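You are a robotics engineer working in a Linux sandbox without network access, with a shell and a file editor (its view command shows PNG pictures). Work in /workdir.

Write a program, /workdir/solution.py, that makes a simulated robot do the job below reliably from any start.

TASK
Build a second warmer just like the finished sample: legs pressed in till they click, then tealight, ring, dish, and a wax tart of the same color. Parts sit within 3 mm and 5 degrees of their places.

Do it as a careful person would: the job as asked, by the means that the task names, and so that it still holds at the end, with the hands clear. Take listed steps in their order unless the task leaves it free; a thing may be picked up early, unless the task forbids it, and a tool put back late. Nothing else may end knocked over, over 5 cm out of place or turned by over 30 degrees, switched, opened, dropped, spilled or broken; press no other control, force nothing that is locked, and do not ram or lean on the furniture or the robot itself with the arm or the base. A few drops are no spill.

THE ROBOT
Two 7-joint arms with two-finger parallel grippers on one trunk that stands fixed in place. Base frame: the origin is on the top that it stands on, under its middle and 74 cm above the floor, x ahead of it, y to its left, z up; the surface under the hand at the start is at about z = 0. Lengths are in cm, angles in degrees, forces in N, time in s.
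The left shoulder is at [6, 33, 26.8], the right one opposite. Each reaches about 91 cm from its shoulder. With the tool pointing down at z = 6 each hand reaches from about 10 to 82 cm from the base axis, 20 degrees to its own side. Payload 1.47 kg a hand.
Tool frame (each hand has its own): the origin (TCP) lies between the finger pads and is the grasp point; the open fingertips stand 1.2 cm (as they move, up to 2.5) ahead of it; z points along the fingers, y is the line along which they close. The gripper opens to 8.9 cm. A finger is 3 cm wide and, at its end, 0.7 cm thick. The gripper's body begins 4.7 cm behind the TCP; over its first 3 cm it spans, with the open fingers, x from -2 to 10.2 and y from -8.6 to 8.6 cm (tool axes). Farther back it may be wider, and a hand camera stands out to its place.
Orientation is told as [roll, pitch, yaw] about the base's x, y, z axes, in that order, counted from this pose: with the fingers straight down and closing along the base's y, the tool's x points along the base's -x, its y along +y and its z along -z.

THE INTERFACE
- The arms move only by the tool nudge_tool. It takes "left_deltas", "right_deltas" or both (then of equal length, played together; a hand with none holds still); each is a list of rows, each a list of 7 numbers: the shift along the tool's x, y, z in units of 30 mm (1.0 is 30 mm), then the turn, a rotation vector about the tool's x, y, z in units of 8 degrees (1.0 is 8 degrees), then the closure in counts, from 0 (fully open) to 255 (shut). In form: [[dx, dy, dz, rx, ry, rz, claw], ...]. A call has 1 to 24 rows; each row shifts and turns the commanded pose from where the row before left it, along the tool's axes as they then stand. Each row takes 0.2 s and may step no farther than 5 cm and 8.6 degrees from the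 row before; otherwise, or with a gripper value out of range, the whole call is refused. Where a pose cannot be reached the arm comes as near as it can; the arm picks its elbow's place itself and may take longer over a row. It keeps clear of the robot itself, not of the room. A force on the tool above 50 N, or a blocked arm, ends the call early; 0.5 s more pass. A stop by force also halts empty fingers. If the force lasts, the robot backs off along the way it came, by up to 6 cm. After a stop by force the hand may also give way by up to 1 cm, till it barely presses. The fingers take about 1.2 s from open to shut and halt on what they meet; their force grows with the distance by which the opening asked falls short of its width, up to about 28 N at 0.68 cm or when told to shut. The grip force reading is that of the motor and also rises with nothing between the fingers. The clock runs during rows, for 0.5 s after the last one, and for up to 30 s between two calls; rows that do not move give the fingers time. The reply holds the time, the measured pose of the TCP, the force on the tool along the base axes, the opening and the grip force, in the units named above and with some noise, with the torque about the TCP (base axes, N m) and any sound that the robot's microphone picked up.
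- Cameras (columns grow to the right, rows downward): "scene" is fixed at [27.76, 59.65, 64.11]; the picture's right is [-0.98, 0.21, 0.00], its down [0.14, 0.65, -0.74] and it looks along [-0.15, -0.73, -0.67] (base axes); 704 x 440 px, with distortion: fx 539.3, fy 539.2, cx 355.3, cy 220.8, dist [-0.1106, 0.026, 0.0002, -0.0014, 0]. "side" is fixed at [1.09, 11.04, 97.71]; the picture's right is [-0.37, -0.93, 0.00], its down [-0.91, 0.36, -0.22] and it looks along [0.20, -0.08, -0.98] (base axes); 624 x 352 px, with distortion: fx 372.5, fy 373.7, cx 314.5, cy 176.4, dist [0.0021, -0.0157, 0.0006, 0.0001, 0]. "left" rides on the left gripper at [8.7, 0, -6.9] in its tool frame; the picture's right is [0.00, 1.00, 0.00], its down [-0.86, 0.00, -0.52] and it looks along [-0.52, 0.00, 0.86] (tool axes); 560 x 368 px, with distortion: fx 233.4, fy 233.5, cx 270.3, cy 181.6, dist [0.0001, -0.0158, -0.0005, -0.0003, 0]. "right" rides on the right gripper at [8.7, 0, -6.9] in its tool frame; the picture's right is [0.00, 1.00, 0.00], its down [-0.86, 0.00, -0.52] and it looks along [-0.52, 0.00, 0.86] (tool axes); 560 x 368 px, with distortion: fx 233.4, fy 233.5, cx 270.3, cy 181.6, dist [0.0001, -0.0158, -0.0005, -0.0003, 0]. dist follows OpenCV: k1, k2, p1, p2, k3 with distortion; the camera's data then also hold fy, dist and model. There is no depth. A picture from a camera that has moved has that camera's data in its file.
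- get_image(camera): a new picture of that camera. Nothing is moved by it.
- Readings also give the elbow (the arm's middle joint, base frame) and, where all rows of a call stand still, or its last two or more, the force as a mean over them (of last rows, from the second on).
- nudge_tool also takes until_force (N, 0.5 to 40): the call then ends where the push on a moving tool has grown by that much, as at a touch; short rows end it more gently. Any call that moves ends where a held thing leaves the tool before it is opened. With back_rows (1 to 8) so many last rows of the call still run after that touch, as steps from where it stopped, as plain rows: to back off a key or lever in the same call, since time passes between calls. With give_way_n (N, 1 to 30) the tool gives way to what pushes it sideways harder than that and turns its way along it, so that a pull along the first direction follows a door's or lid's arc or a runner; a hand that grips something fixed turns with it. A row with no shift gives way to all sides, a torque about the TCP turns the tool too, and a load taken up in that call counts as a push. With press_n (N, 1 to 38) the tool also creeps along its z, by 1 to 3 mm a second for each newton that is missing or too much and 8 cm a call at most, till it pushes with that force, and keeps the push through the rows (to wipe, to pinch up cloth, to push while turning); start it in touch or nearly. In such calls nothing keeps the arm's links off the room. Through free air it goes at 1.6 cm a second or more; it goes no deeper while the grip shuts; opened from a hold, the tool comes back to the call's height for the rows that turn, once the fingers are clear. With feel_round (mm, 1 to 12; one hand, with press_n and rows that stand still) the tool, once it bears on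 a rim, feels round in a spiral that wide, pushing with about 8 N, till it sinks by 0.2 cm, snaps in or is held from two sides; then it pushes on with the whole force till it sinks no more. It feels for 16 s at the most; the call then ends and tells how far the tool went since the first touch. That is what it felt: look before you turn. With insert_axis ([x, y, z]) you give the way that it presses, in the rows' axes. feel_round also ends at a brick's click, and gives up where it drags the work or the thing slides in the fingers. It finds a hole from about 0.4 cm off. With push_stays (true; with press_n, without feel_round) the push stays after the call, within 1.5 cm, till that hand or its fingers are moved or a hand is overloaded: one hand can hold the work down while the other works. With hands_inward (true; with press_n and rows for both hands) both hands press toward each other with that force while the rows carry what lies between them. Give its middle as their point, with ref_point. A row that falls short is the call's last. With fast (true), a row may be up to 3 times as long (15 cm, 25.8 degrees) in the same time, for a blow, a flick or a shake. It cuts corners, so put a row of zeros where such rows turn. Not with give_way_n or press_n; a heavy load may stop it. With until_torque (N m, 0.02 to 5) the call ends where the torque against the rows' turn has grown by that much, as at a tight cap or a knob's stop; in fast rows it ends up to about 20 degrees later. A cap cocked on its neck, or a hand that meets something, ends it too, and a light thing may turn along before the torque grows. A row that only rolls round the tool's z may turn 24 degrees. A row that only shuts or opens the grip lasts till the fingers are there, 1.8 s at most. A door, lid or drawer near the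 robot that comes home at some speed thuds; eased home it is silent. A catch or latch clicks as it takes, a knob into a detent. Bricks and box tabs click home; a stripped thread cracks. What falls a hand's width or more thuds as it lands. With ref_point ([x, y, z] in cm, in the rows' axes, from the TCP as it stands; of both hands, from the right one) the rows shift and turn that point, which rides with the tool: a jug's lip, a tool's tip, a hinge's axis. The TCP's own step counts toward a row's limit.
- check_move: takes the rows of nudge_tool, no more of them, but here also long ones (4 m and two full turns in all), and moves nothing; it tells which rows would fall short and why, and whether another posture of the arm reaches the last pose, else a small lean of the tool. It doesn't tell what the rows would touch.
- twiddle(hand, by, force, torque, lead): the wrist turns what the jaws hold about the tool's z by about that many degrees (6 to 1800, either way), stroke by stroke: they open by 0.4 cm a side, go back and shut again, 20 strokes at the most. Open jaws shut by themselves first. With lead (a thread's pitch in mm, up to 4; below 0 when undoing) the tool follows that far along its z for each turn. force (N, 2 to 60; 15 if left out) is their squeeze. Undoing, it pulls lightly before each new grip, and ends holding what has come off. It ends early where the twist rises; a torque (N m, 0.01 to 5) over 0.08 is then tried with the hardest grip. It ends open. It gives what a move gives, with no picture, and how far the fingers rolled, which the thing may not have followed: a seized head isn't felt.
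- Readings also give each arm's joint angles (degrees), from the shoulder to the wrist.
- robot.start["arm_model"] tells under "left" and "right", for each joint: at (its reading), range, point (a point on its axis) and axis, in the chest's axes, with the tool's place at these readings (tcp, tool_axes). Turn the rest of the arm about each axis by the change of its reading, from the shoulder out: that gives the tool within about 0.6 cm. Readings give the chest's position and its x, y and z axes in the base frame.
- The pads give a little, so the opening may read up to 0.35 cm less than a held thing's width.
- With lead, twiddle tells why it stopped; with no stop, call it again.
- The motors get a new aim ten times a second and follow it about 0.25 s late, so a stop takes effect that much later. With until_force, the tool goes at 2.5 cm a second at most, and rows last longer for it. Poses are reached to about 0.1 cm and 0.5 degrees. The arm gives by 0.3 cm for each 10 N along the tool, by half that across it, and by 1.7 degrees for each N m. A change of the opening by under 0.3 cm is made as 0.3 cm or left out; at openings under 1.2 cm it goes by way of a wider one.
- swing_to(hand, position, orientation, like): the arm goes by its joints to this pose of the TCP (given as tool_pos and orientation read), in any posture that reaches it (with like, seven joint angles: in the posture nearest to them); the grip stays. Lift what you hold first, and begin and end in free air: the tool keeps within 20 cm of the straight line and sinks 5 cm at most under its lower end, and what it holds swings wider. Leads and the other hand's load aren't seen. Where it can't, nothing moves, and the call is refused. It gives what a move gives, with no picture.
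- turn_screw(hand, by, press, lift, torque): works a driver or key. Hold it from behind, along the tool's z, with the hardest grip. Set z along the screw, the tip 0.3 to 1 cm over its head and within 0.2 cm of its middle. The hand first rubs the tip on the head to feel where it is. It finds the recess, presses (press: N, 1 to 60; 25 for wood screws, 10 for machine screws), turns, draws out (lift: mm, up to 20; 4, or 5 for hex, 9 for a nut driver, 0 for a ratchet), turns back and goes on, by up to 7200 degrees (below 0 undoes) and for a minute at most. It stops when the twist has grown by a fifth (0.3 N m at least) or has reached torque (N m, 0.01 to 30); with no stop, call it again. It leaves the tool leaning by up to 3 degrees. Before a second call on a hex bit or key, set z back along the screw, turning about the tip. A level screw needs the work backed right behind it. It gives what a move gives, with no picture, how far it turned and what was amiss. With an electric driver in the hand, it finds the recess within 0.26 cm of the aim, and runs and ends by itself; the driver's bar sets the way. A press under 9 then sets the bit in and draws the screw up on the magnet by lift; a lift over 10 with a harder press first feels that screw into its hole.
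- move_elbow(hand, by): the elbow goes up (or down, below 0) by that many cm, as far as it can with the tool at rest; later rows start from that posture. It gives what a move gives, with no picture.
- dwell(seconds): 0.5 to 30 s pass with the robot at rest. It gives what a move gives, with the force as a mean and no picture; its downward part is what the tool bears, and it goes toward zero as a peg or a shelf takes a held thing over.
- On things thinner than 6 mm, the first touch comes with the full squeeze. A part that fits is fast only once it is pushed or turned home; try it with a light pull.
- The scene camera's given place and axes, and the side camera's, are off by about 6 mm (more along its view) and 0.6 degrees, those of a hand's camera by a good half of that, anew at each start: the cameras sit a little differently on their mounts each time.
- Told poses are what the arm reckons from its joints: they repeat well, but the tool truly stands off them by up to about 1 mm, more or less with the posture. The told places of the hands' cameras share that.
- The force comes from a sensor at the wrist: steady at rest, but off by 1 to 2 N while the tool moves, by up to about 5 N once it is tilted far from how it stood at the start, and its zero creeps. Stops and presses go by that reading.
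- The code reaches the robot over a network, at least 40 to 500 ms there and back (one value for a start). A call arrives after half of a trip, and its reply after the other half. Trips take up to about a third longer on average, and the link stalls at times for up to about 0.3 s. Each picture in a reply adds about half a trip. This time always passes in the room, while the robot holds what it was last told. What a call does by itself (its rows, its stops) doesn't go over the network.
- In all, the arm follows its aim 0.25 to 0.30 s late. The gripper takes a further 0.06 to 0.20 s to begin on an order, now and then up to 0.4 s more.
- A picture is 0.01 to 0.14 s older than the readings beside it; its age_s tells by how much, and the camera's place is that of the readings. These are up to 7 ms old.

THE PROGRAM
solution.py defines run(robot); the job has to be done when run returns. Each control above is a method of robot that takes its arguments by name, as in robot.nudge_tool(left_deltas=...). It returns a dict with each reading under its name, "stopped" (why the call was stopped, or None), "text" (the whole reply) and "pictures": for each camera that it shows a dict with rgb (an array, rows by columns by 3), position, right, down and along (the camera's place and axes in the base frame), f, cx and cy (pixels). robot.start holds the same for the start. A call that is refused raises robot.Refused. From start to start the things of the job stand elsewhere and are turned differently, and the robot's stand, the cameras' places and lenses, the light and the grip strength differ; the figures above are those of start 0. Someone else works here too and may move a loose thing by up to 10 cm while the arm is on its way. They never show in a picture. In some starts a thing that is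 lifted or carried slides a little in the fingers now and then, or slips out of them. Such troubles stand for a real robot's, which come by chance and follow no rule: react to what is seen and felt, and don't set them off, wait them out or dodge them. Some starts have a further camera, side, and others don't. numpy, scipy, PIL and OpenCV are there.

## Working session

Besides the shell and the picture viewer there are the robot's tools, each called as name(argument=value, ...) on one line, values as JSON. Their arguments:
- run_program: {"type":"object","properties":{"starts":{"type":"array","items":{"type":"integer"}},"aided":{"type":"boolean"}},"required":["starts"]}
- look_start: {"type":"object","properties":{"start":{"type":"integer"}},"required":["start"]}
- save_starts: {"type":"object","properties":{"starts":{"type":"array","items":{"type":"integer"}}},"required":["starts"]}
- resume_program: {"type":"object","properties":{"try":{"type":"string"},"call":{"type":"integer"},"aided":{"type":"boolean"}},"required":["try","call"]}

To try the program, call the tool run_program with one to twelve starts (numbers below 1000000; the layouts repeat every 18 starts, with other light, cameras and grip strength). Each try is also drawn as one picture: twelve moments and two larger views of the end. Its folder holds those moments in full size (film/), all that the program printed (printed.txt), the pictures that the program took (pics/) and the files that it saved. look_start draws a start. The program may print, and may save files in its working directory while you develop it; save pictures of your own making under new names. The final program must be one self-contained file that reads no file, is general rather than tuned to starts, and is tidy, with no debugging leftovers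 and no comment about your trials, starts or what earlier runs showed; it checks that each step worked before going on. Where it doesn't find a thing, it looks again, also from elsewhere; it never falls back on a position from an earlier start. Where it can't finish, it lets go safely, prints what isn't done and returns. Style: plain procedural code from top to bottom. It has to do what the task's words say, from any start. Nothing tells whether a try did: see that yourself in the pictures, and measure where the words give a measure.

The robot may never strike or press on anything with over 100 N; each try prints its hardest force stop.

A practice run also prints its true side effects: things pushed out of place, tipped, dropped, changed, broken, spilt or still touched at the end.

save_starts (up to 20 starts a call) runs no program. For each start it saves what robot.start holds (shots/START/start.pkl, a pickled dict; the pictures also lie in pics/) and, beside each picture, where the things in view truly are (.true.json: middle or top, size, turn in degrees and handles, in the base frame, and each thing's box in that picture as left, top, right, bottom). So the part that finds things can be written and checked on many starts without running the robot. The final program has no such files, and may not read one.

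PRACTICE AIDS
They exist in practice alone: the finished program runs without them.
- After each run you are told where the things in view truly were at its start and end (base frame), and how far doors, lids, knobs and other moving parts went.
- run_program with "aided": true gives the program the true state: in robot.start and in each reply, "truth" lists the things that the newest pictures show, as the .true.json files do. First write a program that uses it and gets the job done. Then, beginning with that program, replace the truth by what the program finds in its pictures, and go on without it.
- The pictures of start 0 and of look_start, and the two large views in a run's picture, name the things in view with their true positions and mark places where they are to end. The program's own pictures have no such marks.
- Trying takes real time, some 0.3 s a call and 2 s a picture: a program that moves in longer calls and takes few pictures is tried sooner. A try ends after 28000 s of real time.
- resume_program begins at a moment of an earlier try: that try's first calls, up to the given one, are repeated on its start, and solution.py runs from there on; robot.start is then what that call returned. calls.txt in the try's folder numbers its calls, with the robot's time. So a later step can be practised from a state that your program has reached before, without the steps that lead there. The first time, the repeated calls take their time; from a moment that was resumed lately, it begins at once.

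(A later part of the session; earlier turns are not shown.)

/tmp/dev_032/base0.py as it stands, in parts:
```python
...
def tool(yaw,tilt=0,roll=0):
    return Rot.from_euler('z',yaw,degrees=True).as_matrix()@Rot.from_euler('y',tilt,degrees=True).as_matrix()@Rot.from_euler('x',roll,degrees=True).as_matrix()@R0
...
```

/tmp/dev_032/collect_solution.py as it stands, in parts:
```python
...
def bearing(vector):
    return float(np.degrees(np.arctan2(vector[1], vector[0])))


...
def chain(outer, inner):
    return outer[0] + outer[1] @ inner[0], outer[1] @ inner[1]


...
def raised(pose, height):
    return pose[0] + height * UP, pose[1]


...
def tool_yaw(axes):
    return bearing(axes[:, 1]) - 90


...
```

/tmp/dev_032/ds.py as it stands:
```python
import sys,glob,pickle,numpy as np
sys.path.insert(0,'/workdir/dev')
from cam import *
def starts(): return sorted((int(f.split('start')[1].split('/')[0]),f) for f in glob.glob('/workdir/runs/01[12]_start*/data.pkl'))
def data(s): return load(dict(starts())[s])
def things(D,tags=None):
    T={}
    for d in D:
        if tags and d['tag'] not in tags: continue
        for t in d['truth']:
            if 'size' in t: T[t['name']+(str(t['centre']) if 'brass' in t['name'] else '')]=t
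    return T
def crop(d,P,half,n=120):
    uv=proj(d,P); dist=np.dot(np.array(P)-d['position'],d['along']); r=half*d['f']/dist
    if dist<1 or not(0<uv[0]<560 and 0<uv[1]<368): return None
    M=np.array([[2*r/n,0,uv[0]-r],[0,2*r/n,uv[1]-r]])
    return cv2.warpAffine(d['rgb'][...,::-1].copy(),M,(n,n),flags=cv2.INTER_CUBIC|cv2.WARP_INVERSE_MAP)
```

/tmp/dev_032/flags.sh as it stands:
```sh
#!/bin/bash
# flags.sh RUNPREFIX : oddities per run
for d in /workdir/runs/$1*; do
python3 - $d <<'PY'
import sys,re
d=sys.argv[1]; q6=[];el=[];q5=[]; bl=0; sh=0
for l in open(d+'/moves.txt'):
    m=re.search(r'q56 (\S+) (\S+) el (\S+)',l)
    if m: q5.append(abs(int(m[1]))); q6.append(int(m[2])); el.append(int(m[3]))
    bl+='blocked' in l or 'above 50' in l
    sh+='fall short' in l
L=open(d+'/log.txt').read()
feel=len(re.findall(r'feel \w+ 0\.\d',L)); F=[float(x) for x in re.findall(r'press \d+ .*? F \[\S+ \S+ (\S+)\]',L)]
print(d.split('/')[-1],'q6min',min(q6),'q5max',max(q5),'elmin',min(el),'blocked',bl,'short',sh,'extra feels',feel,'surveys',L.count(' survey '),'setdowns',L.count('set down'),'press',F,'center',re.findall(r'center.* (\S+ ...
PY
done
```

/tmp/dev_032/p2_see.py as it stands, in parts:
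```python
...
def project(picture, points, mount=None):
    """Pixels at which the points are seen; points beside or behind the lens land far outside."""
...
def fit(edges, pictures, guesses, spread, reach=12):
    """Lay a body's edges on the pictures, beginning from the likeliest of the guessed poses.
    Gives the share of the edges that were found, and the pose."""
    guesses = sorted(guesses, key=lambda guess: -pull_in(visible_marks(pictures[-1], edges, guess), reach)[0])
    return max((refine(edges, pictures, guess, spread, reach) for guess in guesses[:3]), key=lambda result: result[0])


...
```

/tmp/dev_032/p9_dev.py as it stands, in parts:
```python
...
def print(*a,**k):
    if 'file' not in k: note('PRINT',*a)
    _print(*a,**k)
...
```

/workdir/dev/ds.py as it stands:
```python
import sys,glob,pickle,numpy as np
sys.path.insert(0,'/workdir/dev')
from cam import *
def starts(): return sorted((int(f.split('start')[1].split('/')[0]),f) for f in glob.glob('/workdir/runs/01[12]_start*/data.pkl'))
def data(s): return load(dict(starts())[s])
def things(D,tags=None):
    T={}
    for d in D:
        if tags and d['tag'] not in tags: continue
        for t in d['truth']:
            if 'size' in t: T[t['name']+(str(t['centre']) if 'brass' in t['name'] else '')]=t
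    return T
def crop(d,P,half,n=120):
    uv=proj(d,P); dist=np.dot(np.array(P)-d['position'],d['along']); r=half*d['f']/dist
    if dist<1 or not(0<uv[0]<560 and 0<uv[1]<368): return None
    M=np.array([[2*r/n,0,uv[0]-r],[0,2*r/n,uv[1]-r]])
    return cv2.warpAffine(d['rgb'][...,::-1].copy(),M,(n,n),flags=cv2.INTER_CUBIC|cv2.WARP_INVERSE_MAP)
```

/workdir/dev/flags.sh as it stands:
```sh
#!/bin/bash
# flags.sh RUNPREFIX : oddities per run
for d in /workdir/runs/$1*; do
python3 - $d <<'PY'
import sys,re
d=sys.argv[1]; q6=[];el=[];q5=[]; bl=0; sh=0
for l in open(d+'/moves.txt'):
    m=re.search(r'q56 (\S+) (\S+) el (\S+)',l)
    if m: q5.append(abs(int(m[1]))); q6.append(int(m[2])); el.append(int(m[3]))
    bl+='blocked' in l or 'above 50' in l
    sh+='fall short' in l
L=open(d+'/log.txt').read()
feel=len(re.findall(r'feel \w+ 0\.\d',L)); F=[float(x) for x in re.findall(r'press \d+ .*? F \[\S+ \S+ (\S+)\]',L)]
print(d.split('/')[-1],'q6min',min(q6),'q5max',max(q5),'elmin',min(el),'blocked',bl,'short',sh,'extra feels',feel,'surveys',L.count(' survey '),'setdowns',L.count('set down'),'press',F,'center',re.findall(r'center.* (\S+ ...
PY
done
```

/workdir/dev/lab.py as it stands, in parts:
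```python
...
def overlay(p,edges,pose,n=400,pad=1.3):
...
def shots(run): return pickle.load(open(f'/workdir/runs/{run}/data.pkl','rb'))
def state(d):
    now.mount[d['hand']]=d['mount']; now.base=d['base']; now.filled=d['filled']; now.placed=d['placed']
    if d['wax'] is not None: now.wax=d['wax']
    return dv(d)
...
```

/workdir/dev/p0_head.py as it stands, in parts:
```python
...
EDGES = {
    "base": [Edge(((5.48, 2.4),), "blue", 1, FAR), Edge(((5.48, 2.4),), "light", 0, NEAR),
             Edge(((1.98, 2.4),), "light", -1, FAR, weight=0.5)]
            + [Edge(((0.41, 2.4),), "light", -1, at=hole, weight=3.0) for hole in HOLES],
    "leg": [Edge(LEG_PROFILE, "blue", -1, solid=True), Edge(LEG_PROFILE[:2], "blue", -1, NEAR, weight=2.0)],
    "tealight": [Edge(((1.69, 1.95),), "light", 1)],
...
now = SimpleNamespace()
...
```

run_program(starts=[134,135,136,137,138,139,140,141,142,143])

```text
start 134: the program ran to its end; ended at 624 s after 511 calls; force stops 0; side effects: none; picture: runs/037_start134/film.png
truly, at the start (base frame, cm): warmer base middle [16.5, -3.7, 1.2], turned -40.0 degrees; tall tealight middle [13.8, 11.5, 1.1], turned -139.0 degrees; warmer ring middle [27.1, -21.0, 1.4], turned 50.0 degrees; warmer dish middle [10.5, -19.3, 1.3], turned 126.0 degrees; pink wax tart middle [31.4, 26.8, 0.9], turned -143.0 degrees; brass leg middle [44.5, 15.8, 5.9], turned -102.0 degrees; brass leg middle [43.4, 10.9, 5.9], turned -102.0 degrees; brass leg middle [42.4, 6.0, 5.9], turned -102.0 degrees; sample warmer middle [45.0, -7.0, 7.7], turned -90.0 degrees; leg block middle [43.4, 10.9, 1.0], turned -102.0 degrees; ring rest middle [26.5, -22.0, 0.5], turned -90.0 degrees; green wax tart middle [34.0, -32.0, 0.9],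 turned -90.0 degrees; carousel turntable middle [73.0, -17.0, 10.3], turned 90.0 degrees; leaflet middle [55.6, -45.0, 13.3], turned 90.0 degrees; teal party t-shirt middle [76.4, 28.0, 0.2], its own corners (two of the hem, then the upper outer ends) [[99.5, 44.7, 0.2], [99.5, 11.4, 0.2], [64.9, 2.8, 0.3], [64.9, 53.2, 0.3]], the middle of its top edge [56.1, 28.0, 0.2], 100% lying open
truly, at the end (base frame, cm): warmer base middle [16.4, -3.7, 1.2], turned -39.0 degrees; tall tealight middle [16.4, -3.8, 2.7], turned -118.0 degrees; warmer ring middle [16.5, -3.7, 10.0], turned 81.0 degrees; warmer dish middle [16.6, -3.7, 10.1], turned 28.0 degrees; pink wax tart middle [16.5, -3.6, 10.2], turned 153.0 degrees; brass leg middle [12.9, -3.1, 6.3], turned -176.0 degrees; brass leg middle [17.7, -7.1, 6.3], turned -110.0 degrees; brass leg middle [18.7, -0.9, 6.3], turned -72.0 degrees
Setback: the fingers did not close on the tart.
The warmer is built.

start 135: the program ran to its end; ended at 513 s after 359 calls; force stops 0; side effects: none; picture: runs/037_start135/film.png
truly, at the start (base frame, cm): warmer base middle [19.1, 4.6, 1.2], turned -39.0 degrees; tall tealight middle [46.2, 10.4, 1.1], turned 165.0 degrees; warmer ring middle [19.3, -13.5, 1.0], turned 46.0 degrees; warmer dish middle [17.4, -29.9, 1.3], turned -34.0 degrees; pink wax tart middle [24.1, 16.6, 0.9], turned -165.0 degrees; brass leg middle [34.7, 20.4, 5.9], turned -96.0 degrees; brass leg middle [34.1, 15.5, 5.9], turned -96.0 degrees; brass leg middle [33.6, 10.5, 5.9], turned -96.0 degrees; sample warmer middle [45.0, -2.0, 7.7], turned -90.0 degrees; ring rest middle [26.5, -17.0, 0.5], turned -90.0 degrees; leg block middle [34.1, 15.5, 1.0], turned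 -96.0 degrees; green wax tart middle [34.0, -27.0, 0.9], turned -90.0 degrees; leaflet middle [55.6, -40.0, 13.3], turned 90.0 degrees
truly, at the end (base frame, cm): warmer base middle [19.1, 4.6, 1.2], turned -39.0 degrees; tall tealight middle [19.2, 4.6, 2.7], turned 141.0 degrees; warmer ring middle [19.1, 4.6, 10.0], turned -39.0 degrees; warmer dish middle [19.1, 4.5, 10.1], turned -119.0 degrees; pink wax tart middle [19.0, 4.6, 10.2], turned 171.0 degrees; brass leg middle [21.4, 7.4, 6.3], turned -104.0 degrees; brass leg middle [15.6, 5.2, 6.3], turned -166.0 degrees; brass leg middle [20.4, 1.2, 6.3], turned -104.0 degrees
The warmer is built.

start 136: the program ran to its end; ended at 743 s after 545 calls; force stops 0; side effects: none; picture: runs/037_start136/film.png
truly, at the start (base frame, cm): warmer base middle [22.7, -28.5, 1.2], turned 145.0 degrees; tall tealight middle [25.1, 7.9, 1.1], turned 4.0 degrees; warmer ring middle [14.9, -14.9, 0.4], turned 88.0 degrees; warmer dish middle [9.9, 9.1, 1.3], turned -162.0 degrees; pink wax tart middle [18.9, 18.7, 0.9], turned -1.0 degrees; brass leg middle [37.6, 31.1, 5.9], turned -101.0 degrees; brass leg middle [36.6, 26.2, 5.9], turned -101.0 degrees; brass leg middle [35.6, 21.3, 5.9], turned -101.0 degrees; leaflet middle [55.6, -35.0, 13.3], turned 90.0 degrees; sample warmer middle [45.0, 3.0, 7.7], turned -90.0 degrees; ring rest middle [26.5, -12.0, 0.5], turned -90.0 degrees; leg block middle [36.6, 26.2, 1.0], turned -101.0 degrees; cream chime candle middle [74.0, -50.7, 5.8], turned 90.0 degrees; green wax tart middle [34.0, -22.0, 0.9], turned -90.0 degrees; cream chime candle middle [74.0, -55.9, 5.8], turned 90.0 degrees; red chime candle middle [74.0, -61.1, 5.8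], turned 90.0 degrees
truly, at the end (base frame, cm): warmer base middle [22.8, -28.5, 1.2], turned 145.0 degrees; tall tealight middle [22.7, -28.6, 2.7], turned 29.0 degrees; warmer ring middle [22.7, -28.5, 10.0], turned 25.0 degrees; warmer dish middle [22.7, -28.5, 10.1], turned -107.0 degrees; pink wax tart middle [22.7, -28.5, 10.2], turned 11.0 degrees; brass leg middle [20.7, -31.5, 6.3], turned 179.0 degrees; brass leg middle [21.3, -25.3, 6.3], turned -30.0 degrees; brass leg middle [26.4, -28.8, 6.3], turned -159.0 degrees
Setback: the leg did not go into its seat.
The warmer is built.

start 137: the program ran to its end; ended at 468 s after 325 calls; force stops 0; side effects: none; picture: runs/037_start137/film.png
truly, at the start (base frame, cm): warmer base middle [24.2, -8.1, 1.2], turned 5.0 degrees; tall tealight middle [24.8, 5.4, 1.1], turned -36.0 degrees; warmer ring middle [38.1, -26.7, 0.4], turned 52.0 degrees; warmer dish middle [23.6, -46.9, 1.3], turned 127.0 degrees; pink wax tart middle [52.5, 12.6, 0.9], turned -79.0 degrees; brass leg middle [33.1, 16.3, 5.9], turned -79.0 degrees; brass leg middle [34.0, 11.4, 5.9], turned -79.0 degrees; brass leg middle [35.0, 6.5, 5.9], turned -79.0 degrees; leg block middle [34.0, 11.4, 1.0], turned -79.0 degrees; sample warmer middle [45.0, -12.0, 7.7], turned -90.0 degrees; green wax tart middle [34.0, -37.0, 0.9], turned -90.0 degrees; ring rest middle [26.5, -27.0, 0.5], turned -90.0 degrees; leaflet middle [55.6, -50.0, 13.3], turned 90.0 degrees; carousel turntable middle [73.0, -22.0, 10.3], turned 90.0 degrees
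truly, at the end (base frame, cm): warmer base middle [24.1, -8.1, 1.2], turned 5.0 degrees; tall tealight middle [24.1, -8.1, 2.7], turned -16.0 degrees; warmer ring middle [24.1, -8.1, 10.0], turned 5.0 degrees; warmer dish middle [24.2, -8.2, 10.1], turned -108.0 degrees; pink wax tart middle [24.2, -8.0, 10.2], turned 135.0 degrees; brass leg middle [23.8, -4.5, 6.3], turned -44.0 degrees; brass leg middle [21.2, -10.2, 6.3], turned -134.0 degrees; brass leg middle [27.4, -9.7, 6.3], turned -111.0 degrees
The warmer is built.

start 138: the program ran to its end; ended at 475 s after 328 calls; force stops 0; side effects: none; picture: runs/037_start138/film.png
truly, at the start (base frame, cm): warmer base middle [16.9, -15.2, 1.2], turned 12.0 degrees; tall tealight middle [21.3, 2.8, 1.1], turned 84.0 degrees; warmer ring middle [22.6, -30.3, 1.1], turned 53.0 degrees; warmer dish middle [14.9, -49.0, 1.3], turned 7.0 degrees; pink wax tart middle [54.4, -6.0, 0.9], turned -179.0 degrees; brass leg middle [32.6, 4.2, 5.9], turned -73.0 degrees; brass leg middle [34.1, -0.6, 5.9], turned -73.0 degrees; brass leg middle [35.6, -5.3, 5.9], turned -73.0 degrees; sample warmer middle [45.0, -17.0, 7.7], turned -90.0 degrees; leg block middle [34.1, -0.6, 1.0], turned -73.0 degrees; leaflet middle [55.6, -55.0, 13.3], turned 90.0 degrees; green wax tart middle [34.0, -42.0, 0.9], turned -90.0 degrees; ring rest middle [26.5, -32.0, 0.5], turned -90.0 degrees; teal party t-shirt middle [76.4, 18.0, 0.2], its own corners (two of the hem, then the upper outer ends) [[99.5, 34.7, 0.2], [99.5, 1.4, 0.2], [64.9, -7.2, 0.3], [64.9, 43.2, 0.3]], the middle of its top edge [56.1, 18.0, 0.2], 100% lying open; carousel turntable middle [73.0, -27.0, 10.3], turned 90.0 degrees
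truly, at the end (base frame, cm): warmer base middle [16.9, -15.2, 1.2], turned 12.0 degrees; tall tealight middle [17.0, -15.3, 2.7], turned 126.0 degrees; warmer ring middle [17.0, -15.2, 10.0], turned 12.0 degrees; warmer dish middle [17.0, -15.1, 10.1], turned 170.0 degrees; pink wax tart middle [16.9, -15.1, 10.2], turned 132.0 degrees; brass leg middle [20.4, -16.3, 6.3], turned -60.0 degrees; brass leg middle [14.3, -17.6, 6.3], turned -91.0 degrees; brass leg middle [16.2, -11.7, 6.3], turned -105.0 degrees
The warmer is built.

start 139: the program ran to its end; ended at 546 s after 327 calls; force stops 0; side effects: none; picture: runs/037_start139/film.png
truly, at the start (base frame, cm): warmer base middle [17.0, -2.4, 1.2], turned 124.0 degrees; tall tealight middle [27.6, 11.8, 1.1], turned 169.0 degrees; warmer ring middle [20.9, -23.3, 1.4], turned 92.0 degrees; warmer dish middle [24.2, -38.7, 1.3], turned 100.0 degrees; pink wax tart middle [21.3, -13.5, 0.9], turned -163.0 degrees; brass leg middle [42.0, 14.0, 5.9], turned -93.0 degrees; brass leg middle [41.7, 9.0, 5.9], turned -93.0 degrees; brass leg middle [41.4, 4.0, 5.9], turned -93.0 degrees; leg block middle [41.7, 9.0, 1.0], turned -93.0 degrees; sample warmer middle [45.0, -7.0, 7.7], turned -90.0 degrees; leaflet middle [55.6, -45.0, 13.3], turned 90.0 degrees; carousel turntable middle [73.0, -17.0, 10.3], turned 90.0 degrees; green wax tart middle [34.0, -32.0, 0.9], turned -90.0 degrees; teal party t-shirt middle [76.4, 28.0, 0.2], its own corners (two of the hem, then the upper outer ends) [[99.5, 44.7, 0.2], [99.5, 11.4, 0.2], [64.9, 2.8, 0.3], [64.9, 53.2, 0.3]], the middle of its top edge [56.1, 28.0, 0.2], 100% lying open
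truly, at the end (base frame, cm): warmer base middle [17.0, -2.4, 1.2], turned 123.0 degrees; tall tealight middle [17.0, -2.5, 2.7], turned -142.0 degrees; warmer ring middle [17.0, -2.4, 10.0], turned 3.0 degrees; warmer dish middle [16.9, -2.5, 10.1], turned 165.0 degrees; pink wax tart middle [16.9, -2.5, 10.2], turned -158.0 degrees; brass leg middle [20.2, -4.0, 6.3], turned -104.0 degrees; brass leg middle [16.8, 1.2, 6.3], turned -74.0 degrees; brass leg middle [14.0, -4.4, 6.3], turned -163.0 degrees
The warmer is built.

start 140: the program ran to its end; ended at 502 s after 419 calls; force stops 0; side effects: none; picture: runs/037_start140/film.png
truly, at the start (base frame, cm): warmer base middle [22.2, -2.1, 1.2], turned -156.0 degrees; tall tealight middle [15.3, 9.6, 1.1], turned 96.0 degrees; warmer ring middle [21.9, -25.1, 1.4], turned 17.0 degrees; warmer dish middle [25.3, -44.4, 1.3], turned -142.0 degrees; pink wax tart middle [43.1, 7.1, 0.9], turned 33.0 degrees; brass leg middle [34.0, 19.1, 5.9], turned -129.0 degrees; brass leg middle [30.8, 15.3, 5.9], turned -129.0 degrees; brass leg middle [27.7, 11.4, 5.9], turned -129.0 degrees; sample warmer middle [45.0, -7.0, 7.7], turned -90.0 degrees; leg block middle [30.8, 15.3, 1.0], turned -129.0 degrees; green wax tart middle [34.0, -32.0, 0.9], turned -90.0 degrees; leaflet middle [55.6, -45.0, 13.3], turned 90.0 degrees; ring rest middle [19.8, -25.1, 0.5], turned -111.0 degrees; carousel turntable middle [73.0, -17.0, 10.3], turned 90.0 degrees
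truly, at the end (base frame, cm): warmer base middle [22.2, -2.1, 1.2], turned -157.0 degrees; tall tealight middle [22.3, -2.0, 2.7], turned 43.0 degrees; warmer ring middle [22.2, -2.1, 10.0], turned -37.0 degrees; warmer dish middle [22.2, -2.2, 10.1], turned -59.0 degrees; pink wax tart middle [22.3, -2.1, 10.2], turned 21.0 degrees; brass leg middle [24.4, 0.8, 6.3], turned -137.0 degrees; brass leg middle [23.7, -5.4, 6.3], turned -77.0 degrees; brass leg middle [18.7, -1.7, 6.3], turned -122.0 degrees
The warmer is built.

start 141: the program ran to its end; ended at 240 s after 325 calls; force stops 0; side effects: none; picture: runs/037_start141/film.png
truly, at the start (base frame, cm): warmer base middle [19.8, -20.5, 1.2], turned 8.0 degrees; tall tealight middle [11.6, 13.3, 1.1], turned -83.0 degrees; warmer ring middle [28.4, -36.2, 1.1], turned -18.0 degrees; warmer dish middle [20.3, -58.5, 1.3], turned -158.0 degrees; pink wax tart middle [6.5, -6.3, 0.9], turned 123.0 degrees; brass leg middle [21.9, 3.1, 5.9], turned -100.0 degrees; brass leg middle [21.0, -1.8, 5.9], turned -100.0 degrees; brass leg middle [20.1, -6.8, 5.9], turned -100.0 degrees; sample warmer middle [40.0, -22.0, 7.7], turned -90.0 degrees; leaflet middle [50.6, -60.0, 13.3], turned 90.0 degrees; leg block middle [21.0, -1.8, 1.0], turned -100.0 degrees; green wax tart middle [29.0, -47.0, 0.9], turned -90.0 degrees; ring rest middle [33.4, -35.6, 0.5], turned -67.0 degrees
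truly, at the end (base frame, cm): warmer base middle [19.8, -20.5, 1.2], turned 8.0 degrees; tall tealight middle [11.6, 13.3, 1.1], turned -83.0 degrees; warmer ring middle [28.4, -36.2, 1.1], turned -18.0 degrees; warmer dish middle [20.3, -58.5, 1.3], turned -158.0 degrees; pink wax tart middle [6.5, -6.3, 0.9], turned 123.0 degrees; brass leg middle [21.9, 3.1, 5.9], turned -100.0 degrees; brass leg middle [21.0, -1.8, 5.9], turned -100.0 degrees; brass leg middle [20.1, -6.8, 5.9], turned -100.0 degrees; sample warmer middle [40.0, -22.0, 7.7], turned -90.0 degrees; leg block middle [21.0, -1.8, 1.0], turned -100.0 degrees; ring rest middle [33.4, -35.6, 0.5], turned -67.0 degrees; green wax tart middle [29.0, -47.0, 0.9], turned -90.0 degrees; leaflet middle [50.6, -60.0, 13.3], turned 90.0 degrees
Setback: no view of the place could be reached.
Setback: the right arm fell short of its goal.
Setback: the right arm fell short of its goal.
Setback: the right arm fell short of its goal.
Setback: the right arm fell short of its goal.
Setback: the right arm fell short of its goal.
Setback: the right arm fell short of its goal.
Setback: the right arm fell short of its goal.
Setback: the right arm fell short of its goal.
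Setback: the right arm fell short of its goal.
Setback: the right arm fell short of its goal.
Setback: the right arm fell short of its goal.
Setback: the right arm fell short of its goal.
Setback: the right arm fell short of its goal.
Setback: the right arm fell short of its goal.
Setback: the right arm fell short of its goal.
Not done: finding the parts, leg 1, leg 2, leg 3, tealight, ring, dish, tart, centering the tart.

start 142: the program ran to its end; ended at 491 s after 321 calls; force stops 0; side effects: none; picture: runs/037_start142/film.png
truly, at the start (base frame, cm): warmer base middle [16.9, -11.5, 1.2], turned -58.0 degrees; tall tealight middle [24.3, 11.5, 1.1], turned -87.0 degrees; warmer ring middle [24.9, -32.5, 1.4], turned 163.0 degrees; warmer dish middle [22.9, -53.0, 1.3], turned 150.0 degrees; pink wax tart middle [44.2, -2.5, 0.9], turned 167.0 degrees; brass leg middle [30.2, -2.2, 5.9], turned -82.0 degrees; brass leg middle [30.9, -7.2, 5.9], turned -82.0 degrees; brass leg middle [31.6, -12.1, 5.9], turned -82.0 degrees; leaflet middle [55.6, -55.0, 13.3], turned 90.0 degrees; sample warmer middle [45.0, -17.0, 7.7], turned -90.0 degrees; green wax tart middle [34.0, -42.0, 0.9], turned -90.0 degrees; leg block middle [30.9, -7.2, 1.0], turned -82.0 degrees; ring rest middle [21.9, -34.5, 0.5], turned -108.0 degrees; carousel turntable middle [73.0, -27.0, 10.3], turned 90.0 degrees; cream chime candle middle [74.0, -70.7, 5.8], turned 90.0 degrees; carousel base middle [81.0, -55.0, 0.9], turned 90.0 degrees
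truly, at the end (base frame, cm): warmer base middle [16.9, -11.5, 1.2], turned -58.0 degrees; tall tealight middle [16.9, -11.4, 2.7], turned -131.0 degrees; warmer ring middle [16.9, -11.5, 10.0], turned -178.0 degrees; warmer dish middle [16.9, -11.5, 10.1], turned -133.0 degrees; pink wax tart middle [16.9, -11.5, 10.2], turned 154.0 degrees; brass leg middle [17.0, -15.1, 6.3], turned -38.0 degrees; brass leg middle [13.7, -9.8, 6.3], turned -138.0 degrees; brass leg middle [19.9, -9.6, 6.3], turned 53.0 degrees
The warmer is built.

start 143: the program ran to its end; ended at 2183 s after 1429 calls; force stops 0; side effects: none; picture: runs/037_start143/film.png
truly, at the start (base frame, cm): warmer base middle [28.4, -33.0, 1.2], turned -178.0 degrees; tall tealight middle [14.5, -17.5, 1.1], turned -173.0 degrees; warmer ring middle [62.5, -52.3, 0.4], turned 156.0 degrees; warmer dish middle [38.2, -52.1, 1.3], turned -168.0 degrees; pink wax tart middle [29.9, 3.1, 0.9], turned 136.0 degrees; brass leg middle [29.6, -16.0, 5.9], turned -39.0 degrees; brass leg middle [33.5, -19.2, 5.9], turned -39.0 degrees; brass leg middle [37.4, -22.3, 5.9], turned -39.0 degrees; sample warmer middle [50.9, -15.6, 7.7], turned -45.0 degrees; leg block middle [33.5, -19.2, 1.0], turned -39.0 degrees; ring rest middle [48.4, -39.3, 0.5], turned -45.0 degrees; green wax tart middle [60.8, -41.0, 0.9], turned -45.0 degrees
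truly, at the end (base frame, cm): 
Setback: the ring did not go into its seat.
Setback: the dish slipped out of the fingers.
Setback: the dish was not found.
Setback: the dish was not found.
Setback: the dish is no longer where it was.
Setback: the dish was not found.
Setback: the dish was not found.
Setback: the dish was not found.
Setback: the dish was not found.
Not done: dish, tart, centering the tart.
```

```bash
cd /workdir; dev/flags.sh 037; cat runs/037_start141/log.txt | cut -c1-120 | head -8; awk '$1>80 && $1<140' runs/037_start141/moves.txt | awk '!/would fall short/ || c++<3' | sed 's/F \[[^]]*\]//' | cut -c1-220 | head -40
```

```text
037_start134 q6min 24 q5max 77 elmin 34 blocked 0 short 89 extra feels 1 surveys 1 setdowns 1 press [19.5, 18.1, 24.3, 23.0, 25.8] center ['0.17', '0.03']
037_start135 q6min 18 q5max 47 elmin 42 blocked 0 short 21 extra feels 0 surveys 1 setdowns 1 press [17.6, 18.7, 18.4] center ['0.06']
037_start136 q6min 27 q5max 89 elmin 26 blocked 0 short 116 extra feels 10 surveys 1 setdowns 1 press [20.5, 25.4, 18.3, 21.4] center ['0.01']
037_start137 q6min 35 q5max 80 elmin 34 blocked 0 short 4 extra feels 1 surveys 1 setdowns 0 press [19.8, 21.7, 15.1] center ['0.07']
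037_start138 q6min 28 q5max 82 elmin 26 blocked 0 short 3 extra feels 0 surveys 1 setdowns 0 press [18.1, 13.0, 23.9] center ['0.10']
037_start139 q6min 30 q5max 75 elmin 34 blocked 0 short 1 extra feels 2 surveys 1 setdowns 0 press [22.5, 18.1, 20.0] center ['0.04']
037_start140 q6min 30 q5max 55 elmin 35 blocked 0 short 88 extra feels 1 surveys 1 setdowns 0 press [19.9, 22.4, 11.3] center ['0.09']
037_start141 q6min 40 q5max 79 elmin 45 blocked 0 short 119 extra feels 0 surveys 1 setdowns 0 press [] center ['tart.']
037_start142 q6min 25 q5max 66 elmin 31 blocked 0 short 0 extra feels 0 surveys 1 setdowns 0 press [21.3, 21.4, 20.9] center ['0.02']
037_start143 q6min 36 q5max 83 elmin 24 blocked 0 short 112 extra feels 9 surveys 15 setdowns 0 press [16.2, 16.1, 15.0] center ['tart.']
68 #7 survey [40.00 -22.00 0.00] [-0.03 0.38] standing 3 base 0.95 [ 21. -21.] ring 0.93 [ 29. -36.] dish 0.92 [ 21. -58
78 #8 work 0.07 [19.96 -20.68 -0.04] 119.90 
78 #8 find work 0.87 [19.89 -20.63 -0.17] 97.88 
117 #11 PRINT Setback: no view of the place could be reached. 
132 #11 PRINT Setback: the right arm fell short of its goal. 
139 #11 PRINT Setback: the right arm fell short of its goal. 
146 #11 PRINT Setback: the right arm fell short of its goal. 
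153 #11 PRINT Setback: the right arm fell short of its goal. 
84.7 left 24 {} [42.48, 12.07, 30.23] [0.0, 0.3, 111.0]  w 8.88 q56 15 76 el 56  
90.2 left 24 {} [19.79, -20.56, 14.25] [-0.1, -0.2, -30.3]  w 8.88 q56 -29 60 el 50  
92.6 left 1 {'until_force': 7} [19.86, -20.51, 9.82] [0.1, -0.1, -30.1]  w 8.88 q56 -33 55 el 49  
92.6 check left route [ 18.9 -24.2  15.9] 75.0 [14, 14, 16, 16] left hand would fall short: row 2, 3, 4 (row 2: the arm would meet the other arm; short by 1.5 cm and 11.0 degrees; no clear posture reaches the last pose f
92.6 check left route [ 19.9 -24.3  15.9] 90.0 [14, 14, 16, 16] left hand would fall short: row 2, 3, 4 (row 2: the arm would meet the other arm; short by 2.3 cm and 19.0 degrees; no clear posture reaches the last pose f
92.6 check left route [ 19.9 -20.7  16.4] 60.0 [14, 15, 16, 16] left hand would fall short: row 3, 4 (row 3: the arm would meet the other arm; short by 5.7 cm and 35.0 degrees; no clear posture reaches the last pose from
92.6 check left detour [ 19.9 -17.   15.9] 90.0 [14, 17, 23, 30, 31, 31, 29, 21, 16, 16] every row is in reach
99.9 left 24 {} [42.34, 12.09, 30.83] [-2.1, 22.4, 104.2]  w 8.88 q56 41 68 el 54  
104.1 left 14 {} [19.96, -16.93, 16.03] [0.3, 30.2, 90.4]  w 8.88 q56 79 40 el 51  
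104.9 left 1 {'until_force': 7} [19.95, -17.0, 15.98] [0.0, 30.1, 90.0]  w 8.88 q56 78 40 el 51  
104.9 check left detour [ 20.  -20.7   9.9] -195.0 [16, 21, 29, 30, 30, 30, 26, 17, 14, 10] every row is in reach
111.1 left 24 {} [40.53, 9.27, 28.97] [-0.2, 0.0, -153.4]  w 8.88 q56 41 89 el 48  
113.7 left 10 {} [20.08, -20.48, 14.33] [-0.1, -0.1, 165.2]  w 8.88 q56 48 70 el 46  
116.9 left 1 {'until_force': 7} [19.91, -20.72, 9.87] [0.1, 0.0, 164.8]  w 8.88 q56 48 63 el 45  
124.4 left 1 {} [19.91, -20.72, 9.86] [0.1, 0.0, 164.8]  w 8.88 q56 48 63 el 45  
125.2 left 4 {} [19.85, -20.75, 10.46] [0.1, 0.0, 164.8]  w 8.88 q56 48 64 el 46  
126.0 right 1 {} [11.95, -79.99, 33.14] [0.2, 0.1, 105.1]  w 8.88 q56 -1 80 el 56  
127.6 right 2 {} [11.93, -79.96, 37.86] [0.2, 0.0, 105.1]  w 8.88 q56 0 88 el 56  
130.6 right 7 {} [18.7, -65.04, 33.89] [0.1, 0.2, 125.5]  w 8.88 q56 16 85 el 54  
131.4 right 1 {'until_force': 7} [18.69, -65.08, 33.92] [0.1, 0.2, 125.5]  w 8.88 q56 16 85 el 54  
132.2 right 1 {'until_force': 7} [18.68, -65.08, 33.91] [0.1, 0.2, 125.5]  w 8.88 q56 16 85 el 54  
133.1 left 1 {} [19.86, -20.73, 10.45] [0.1, 0.0, 164.8]  w 8.88 q56 48 64 el 46  
134.3 left 4 {} [19.82, -20.69, 12.98] [0.1, 0.0, 164.8]  w 8.88 q56 46 66 el 46  
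135.1 right 1 {} [18.7, -65.07, 33.91] [0.1, 0.2, 125.5]  w 8.88 q56 16 85 el 54  
136.4 right 1 {} [18.65, -65.05, 38.0] [0.2, 0.3, 125.6]  w 8.88 q56 14 91 el 54  
137.6 right 3 {} [19.02, -64.49, 36.99] [0.1, 0.2, 126.5]  w 8.88 q56 15 90 el 54  
138.3 right 2 {'until_force': 7} [19.01, -64.49, 37.03] [0.1, 0.2, 126.5]  w 8.88 q56 15 90 el 54  
139.2 right 2 {'until_force': 7} [19.01, -64.49, 37.03] [0.1, 0.2, 126.5]  w 8.88 q56 15 90 el 54  
```

```bash
cd /workdir; awk '/recognize ring/{p=1} p' runs/037_start143/log.txt | cut -c1-170 | head -50
```

```text
356 #30 recognize ring 0.94 [62.52 -52.25 0.00] 
362 #30 grip ring right cost 1.28 yaw -263.69 lean 0.51 crowd 0.58 at [1.62 -2.81 2.65] True 
364 #31 pregrasp ring 0.96 [62.53 -52.26 -0.04] 
380 #32 load ring 0.82 [-0.00 -0.02 -0.06] in tool [0.03 -3.26 2.71] [28.50 -33.06 19.21] 
380 #32 work 0.94 [28.50 -33.04 0.00] 31.63 
387 #32 feel ring 0 0 left 1.41 True off [0.06 0.02] 
392 #32 feel ring 0.13 0 left 1.38 True off [-0.05 -0.03] 
396 #32 feel ring 0.13 180 left 1.41 True off [0.02 -0.02] 
400 #32 feel ring 0.13 90 left 1.42 True off [-0.01 0.04] 
405 #32 feel ring 0.13 270 left 1.38 True off [0.01 -0.07] 
409 #32 feel ring 0.26 0 left 1.39 True off [-0.02 0.03] 
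413 #32 feel ring 0.26 180 left 1.44 True off [0.02 -0.03] 
418 #32 feel ring 0.26 90 left 1.37 True off [-0.01 0.03] 
422 #32 feel ring 0.26 270 left 1.39 True off [-0.02 -0.08] 
425 #32 PRINT Setback: the ring did not go into its seat. 
431 #33 load ring 0.90 [0.09 0.07 -0.12] in tool [0.02 -3.37 2.83] [28.54 -32.96 19.09] 
431 #33 work 0.92 [28.44 -33.02 -0.04] 31.61 
440 #33 feel ring 0 0 left 0.02 True off [0.01 0.03] 
450 #34 work 0.81 [28.40 -33.06 -0.09] 31.47 
450 #34 seated ring 0.77 [0.02 0.01 0.05] 0.51 [28.42 -33.04 9.57] 
455 #35 recognize dish 0.97 [38.31 -52.07 0.00] 
460 #35 grip dish right cost 0.95 yaw -210.00 lean 0.00 crowd 0.04 at [0.40 -0.00 3.77] True 
462 #36 pregrasp dish 0.96 [38.29 -52.07 0.00] 
474 #36 PRINT Setback: the dish slipped out of the fingers. 
482 #37 recognize dish 0.19 [37.10 -55.67 0.00] 
485 #38 recognize dish 0.50 [37.33 -55.88 0.00] 
490 #39 work 0.82 [28.46 -33.04 -0.01] 31.51 
547 #47 survey [50.80 -15.40 0.00] [-0.01 0.36] standing 0 base 0.66 [ 29. -33.] ring 0.17 [ 28. -40.] dish 0.91 [ 36. -55.] tealight 0.32 [28. 70.] tart 0.96 [30.  3.] l
563 #48 recognize dish 0.18 [37.16 -56.32 0.00] 
566 #49 recognize dish 0.44 [37.40 -56.32 0.00] 
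575 #50 recognize dish 0.10 [37.02 -22.40 0.00] 
575 #50 recognize dish 0.11 [34.87 -20.65 0.00] 
579 #51 recognize dish 0.14 [37.10 -22.45 0.00] 
579 #51 recognize dish 0.11 [33.60 -19.55 0.00] 
579 #51 recognize dish 0.19 [45.59 -12.05 0.00] 
583 #52 work 0.82 [28.48 -33.04 -0.01] 31.43 
640 #60 survey [50.20 -16.30 0.00] [-0.01 0.36] standing 0 base 0.78 [ 29. -33.] ring 0.20 [ 29. -39.] dish 0.90 [ 36. -55.] tealight 0.35 [28. 69.] tart 0.95 [30.  3.] l
651 #61 recognize dish 0.12 [29.86 -16.91 0.00] 
651 #61 recognize dish 0.10 [37.12 -21.52 0.00] 
651 #61 recognize dish 0.08 [33.08 -18.19 0.00] 
656 #62 recognize dish 0.15 [30.00 -16.54 0.00] 
656 #62 recognize dish 0.14 [36.81 -22.18 0.00] 
656 #62 recognize dish 0.10 [32.25 -18.45 0.00] 
673 #63 recognize dish 0.20 [37.13 -56.24 0.00] 
677 #64 recognize dish 0.46 [37.41 -56.31 0.00] 
691 #65 recognize dish 0.27 [24.77 69.16 0.00] 
691 #65 recognize dish 0.22 [27.39 70.33 0.00] 
694 #66 recognize dish 0.19 [25.69 70.23 0.00] 
694 #66 PRINT Setback: the dish was not found. 
704 #67 recognize dish 0.14 [30.39 -16.08 0.00] 
```

View /workdir/runs/037_start143/film.png

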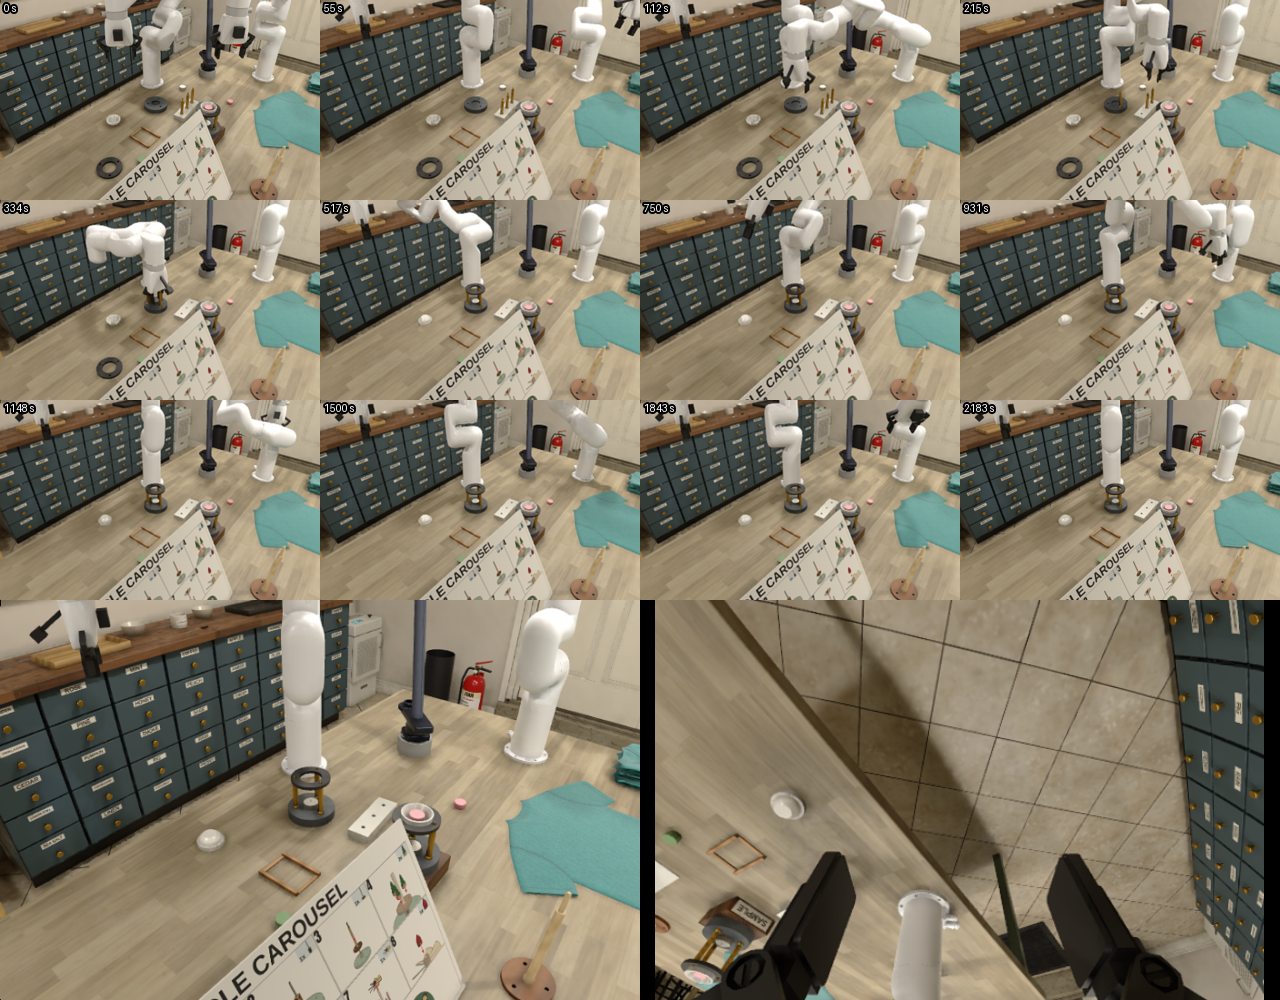

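```bash
cd /workdir; grep -B13 -A5 "leg did not go" runs/037_start136/log.txt | cut -c1-130; grep -B3 -A1 "left the tool" runs/037_start143/moves.txt | cut -c1-150; cat > /tmp/a.py <<'E'
import sys; sys.path.insert(0,'/workdir/dev')
from lab import *
D=shots('037_start143'); ims=[]
for i in (32,33):
    p=state(D[i]); exp=chain(p.tool,D[i]['load'][1])
    q,pose=fit(EDGES['ring'],[p],[raised(exp,-s) for s in (0,.4,.8)],(0.3,0.3,0.3,3,3,4),4)
    print(i,q,pose[0],bearing(pose[1][:,0])%120,bearing(exp[1][:,0])%120,pose[1][:,2],'tool',p.tool[0],tool_yaw(p.tool[1]),'base',now.base[0],bearing(now.base[1][:,0])%120)
    ims.append(overlay(p,EDGES['ring'],pose,368))
for i in (37,38):
    p=state(D[i]); c=project(p,np.array([[36.5,-55.3,1.2]]))[0].astype(int); r=50
    ims.append(cv2.resize(np.uint8(p.rgb)[max(c[1]-r,0):c[1]+r,c[0]-r:c[0]+r,::-1],(368,368),interpolation=cv2.INTER_CUBIC))
cv2.imwrite('/workdir/dev/v.png',np.hstack(ims))
E
python3 /tmp/a.py
```

```text
408 #27 grip leg left cost 4.91 yaw -225.00 lean 15.00 crowd 0.00 at [-0.27 0.00 7.64] True 
409 #28 pregrasp leg 0.92 [37.65 30.96 1.30] 
429 #29 load leg 0.90 [0.16 -0.06 0.23] in tool [-1.72 -0.13 7.20] [20.62 -31.48 5.44] 
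429 #29 work 0.86 [22.86 -28.61 -0.06] 114.16 
436 #29 feel leg 0 0 left 0.43 True off [0.00 0.02] 
441 #29 feel leg 0.13 0 left 1.04 True off [0.01 0.00] 
447 #29 feel leg 0.13 180 left 0.42 True off [0.04 -0.00] 
453 #29 feel leg 0.13 90 left 0.71 True off [0.06 -0.04] 
459 #29 feel leg 0.13 270 left 0.44 True off [-0.07 0.05] 
464 #29 feel leg 0.26 0 left 1.02 True off [0.05 0.02] 
469 #29 feel leg 0.26 180 left 1.01 True off [-0.00 0.03] 
474 #29 feel leg 0.26 90 left 1.02 True off [0.03 -0.01] 
479 #29 feel leg 0.26 270 left 1.03 True off [0.06 -0.02] 
482 #29 PRINT Setback: the leg did not go into its seat. 
489 #30 load leg 0.87 [0.00 -0.05 -0.07] in tool [-1.70 -0.16 7.27] [20.68 -31.61 5.02] 
489 #30 work 0.74 [22.91 -28.59 -0.05] 114.54 
496 #30 feel leg 0 0 left 0.33 True off [-0.01 -0.05] 
507 #30 press 11 [-0.03 -0.03 -0.12] F [-1.20 1.30 21.40] True 
517 #31 recognize tealight 0.89 [25.23 7.89 0.00] 
470.6 right 1 {} [38.66, -52.33, 3.78] [-0.1, -0.1, 150.2] F [-0.3, -0.4, 0.1] w 5.87 q56 -76 70 el 38  
472.0 right 3 {} [38.61, -52.28, 6.79] [-0.1, 0.0, 150.2] F [0.1, -0.3, -0.8] w 5.87 q56 -72 73 el 39  
472.0 check right route [ 28.4 -33.5  21. ] -268.3 [17, 17, 21, 21] every row is in reach
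474.2 right 11 {} [35.74, -47.0, 16.91] [-0.1, 0.0, 133.6] F [-0.1, -0.3, 0.1] w 1.47 q56 -54 81 el 42 thud stopped in row 6 (right hand): the held th
475.9 right 1 {} [35.74, -47.01, 16.91] [-0.1, 0.0, 133.6] F [-0.1, -0.5, -0.3] w 3.19 q56 -54 81 el 42  
32 0.823426956520941 [ 28.5  -33.06  19.21] 31.841009687989683 31.374374338088224 [0.01 0.   1.  ] tool [ 31.37 -34.63  21.9 ] -118.30052360329472 base [ 28.51 -33.     0.04] 31.526185202205525
33 0.9046739606714961 [ 28.54 -32.96  19.09] 35.416554769183406 31.83941116617416 [ 0. -0.  1.] tool [ 25.66 -34.7   21.92] -238.3006981267386 base [ 28.5  -33.04   0.  ] 31.62503956401717
```

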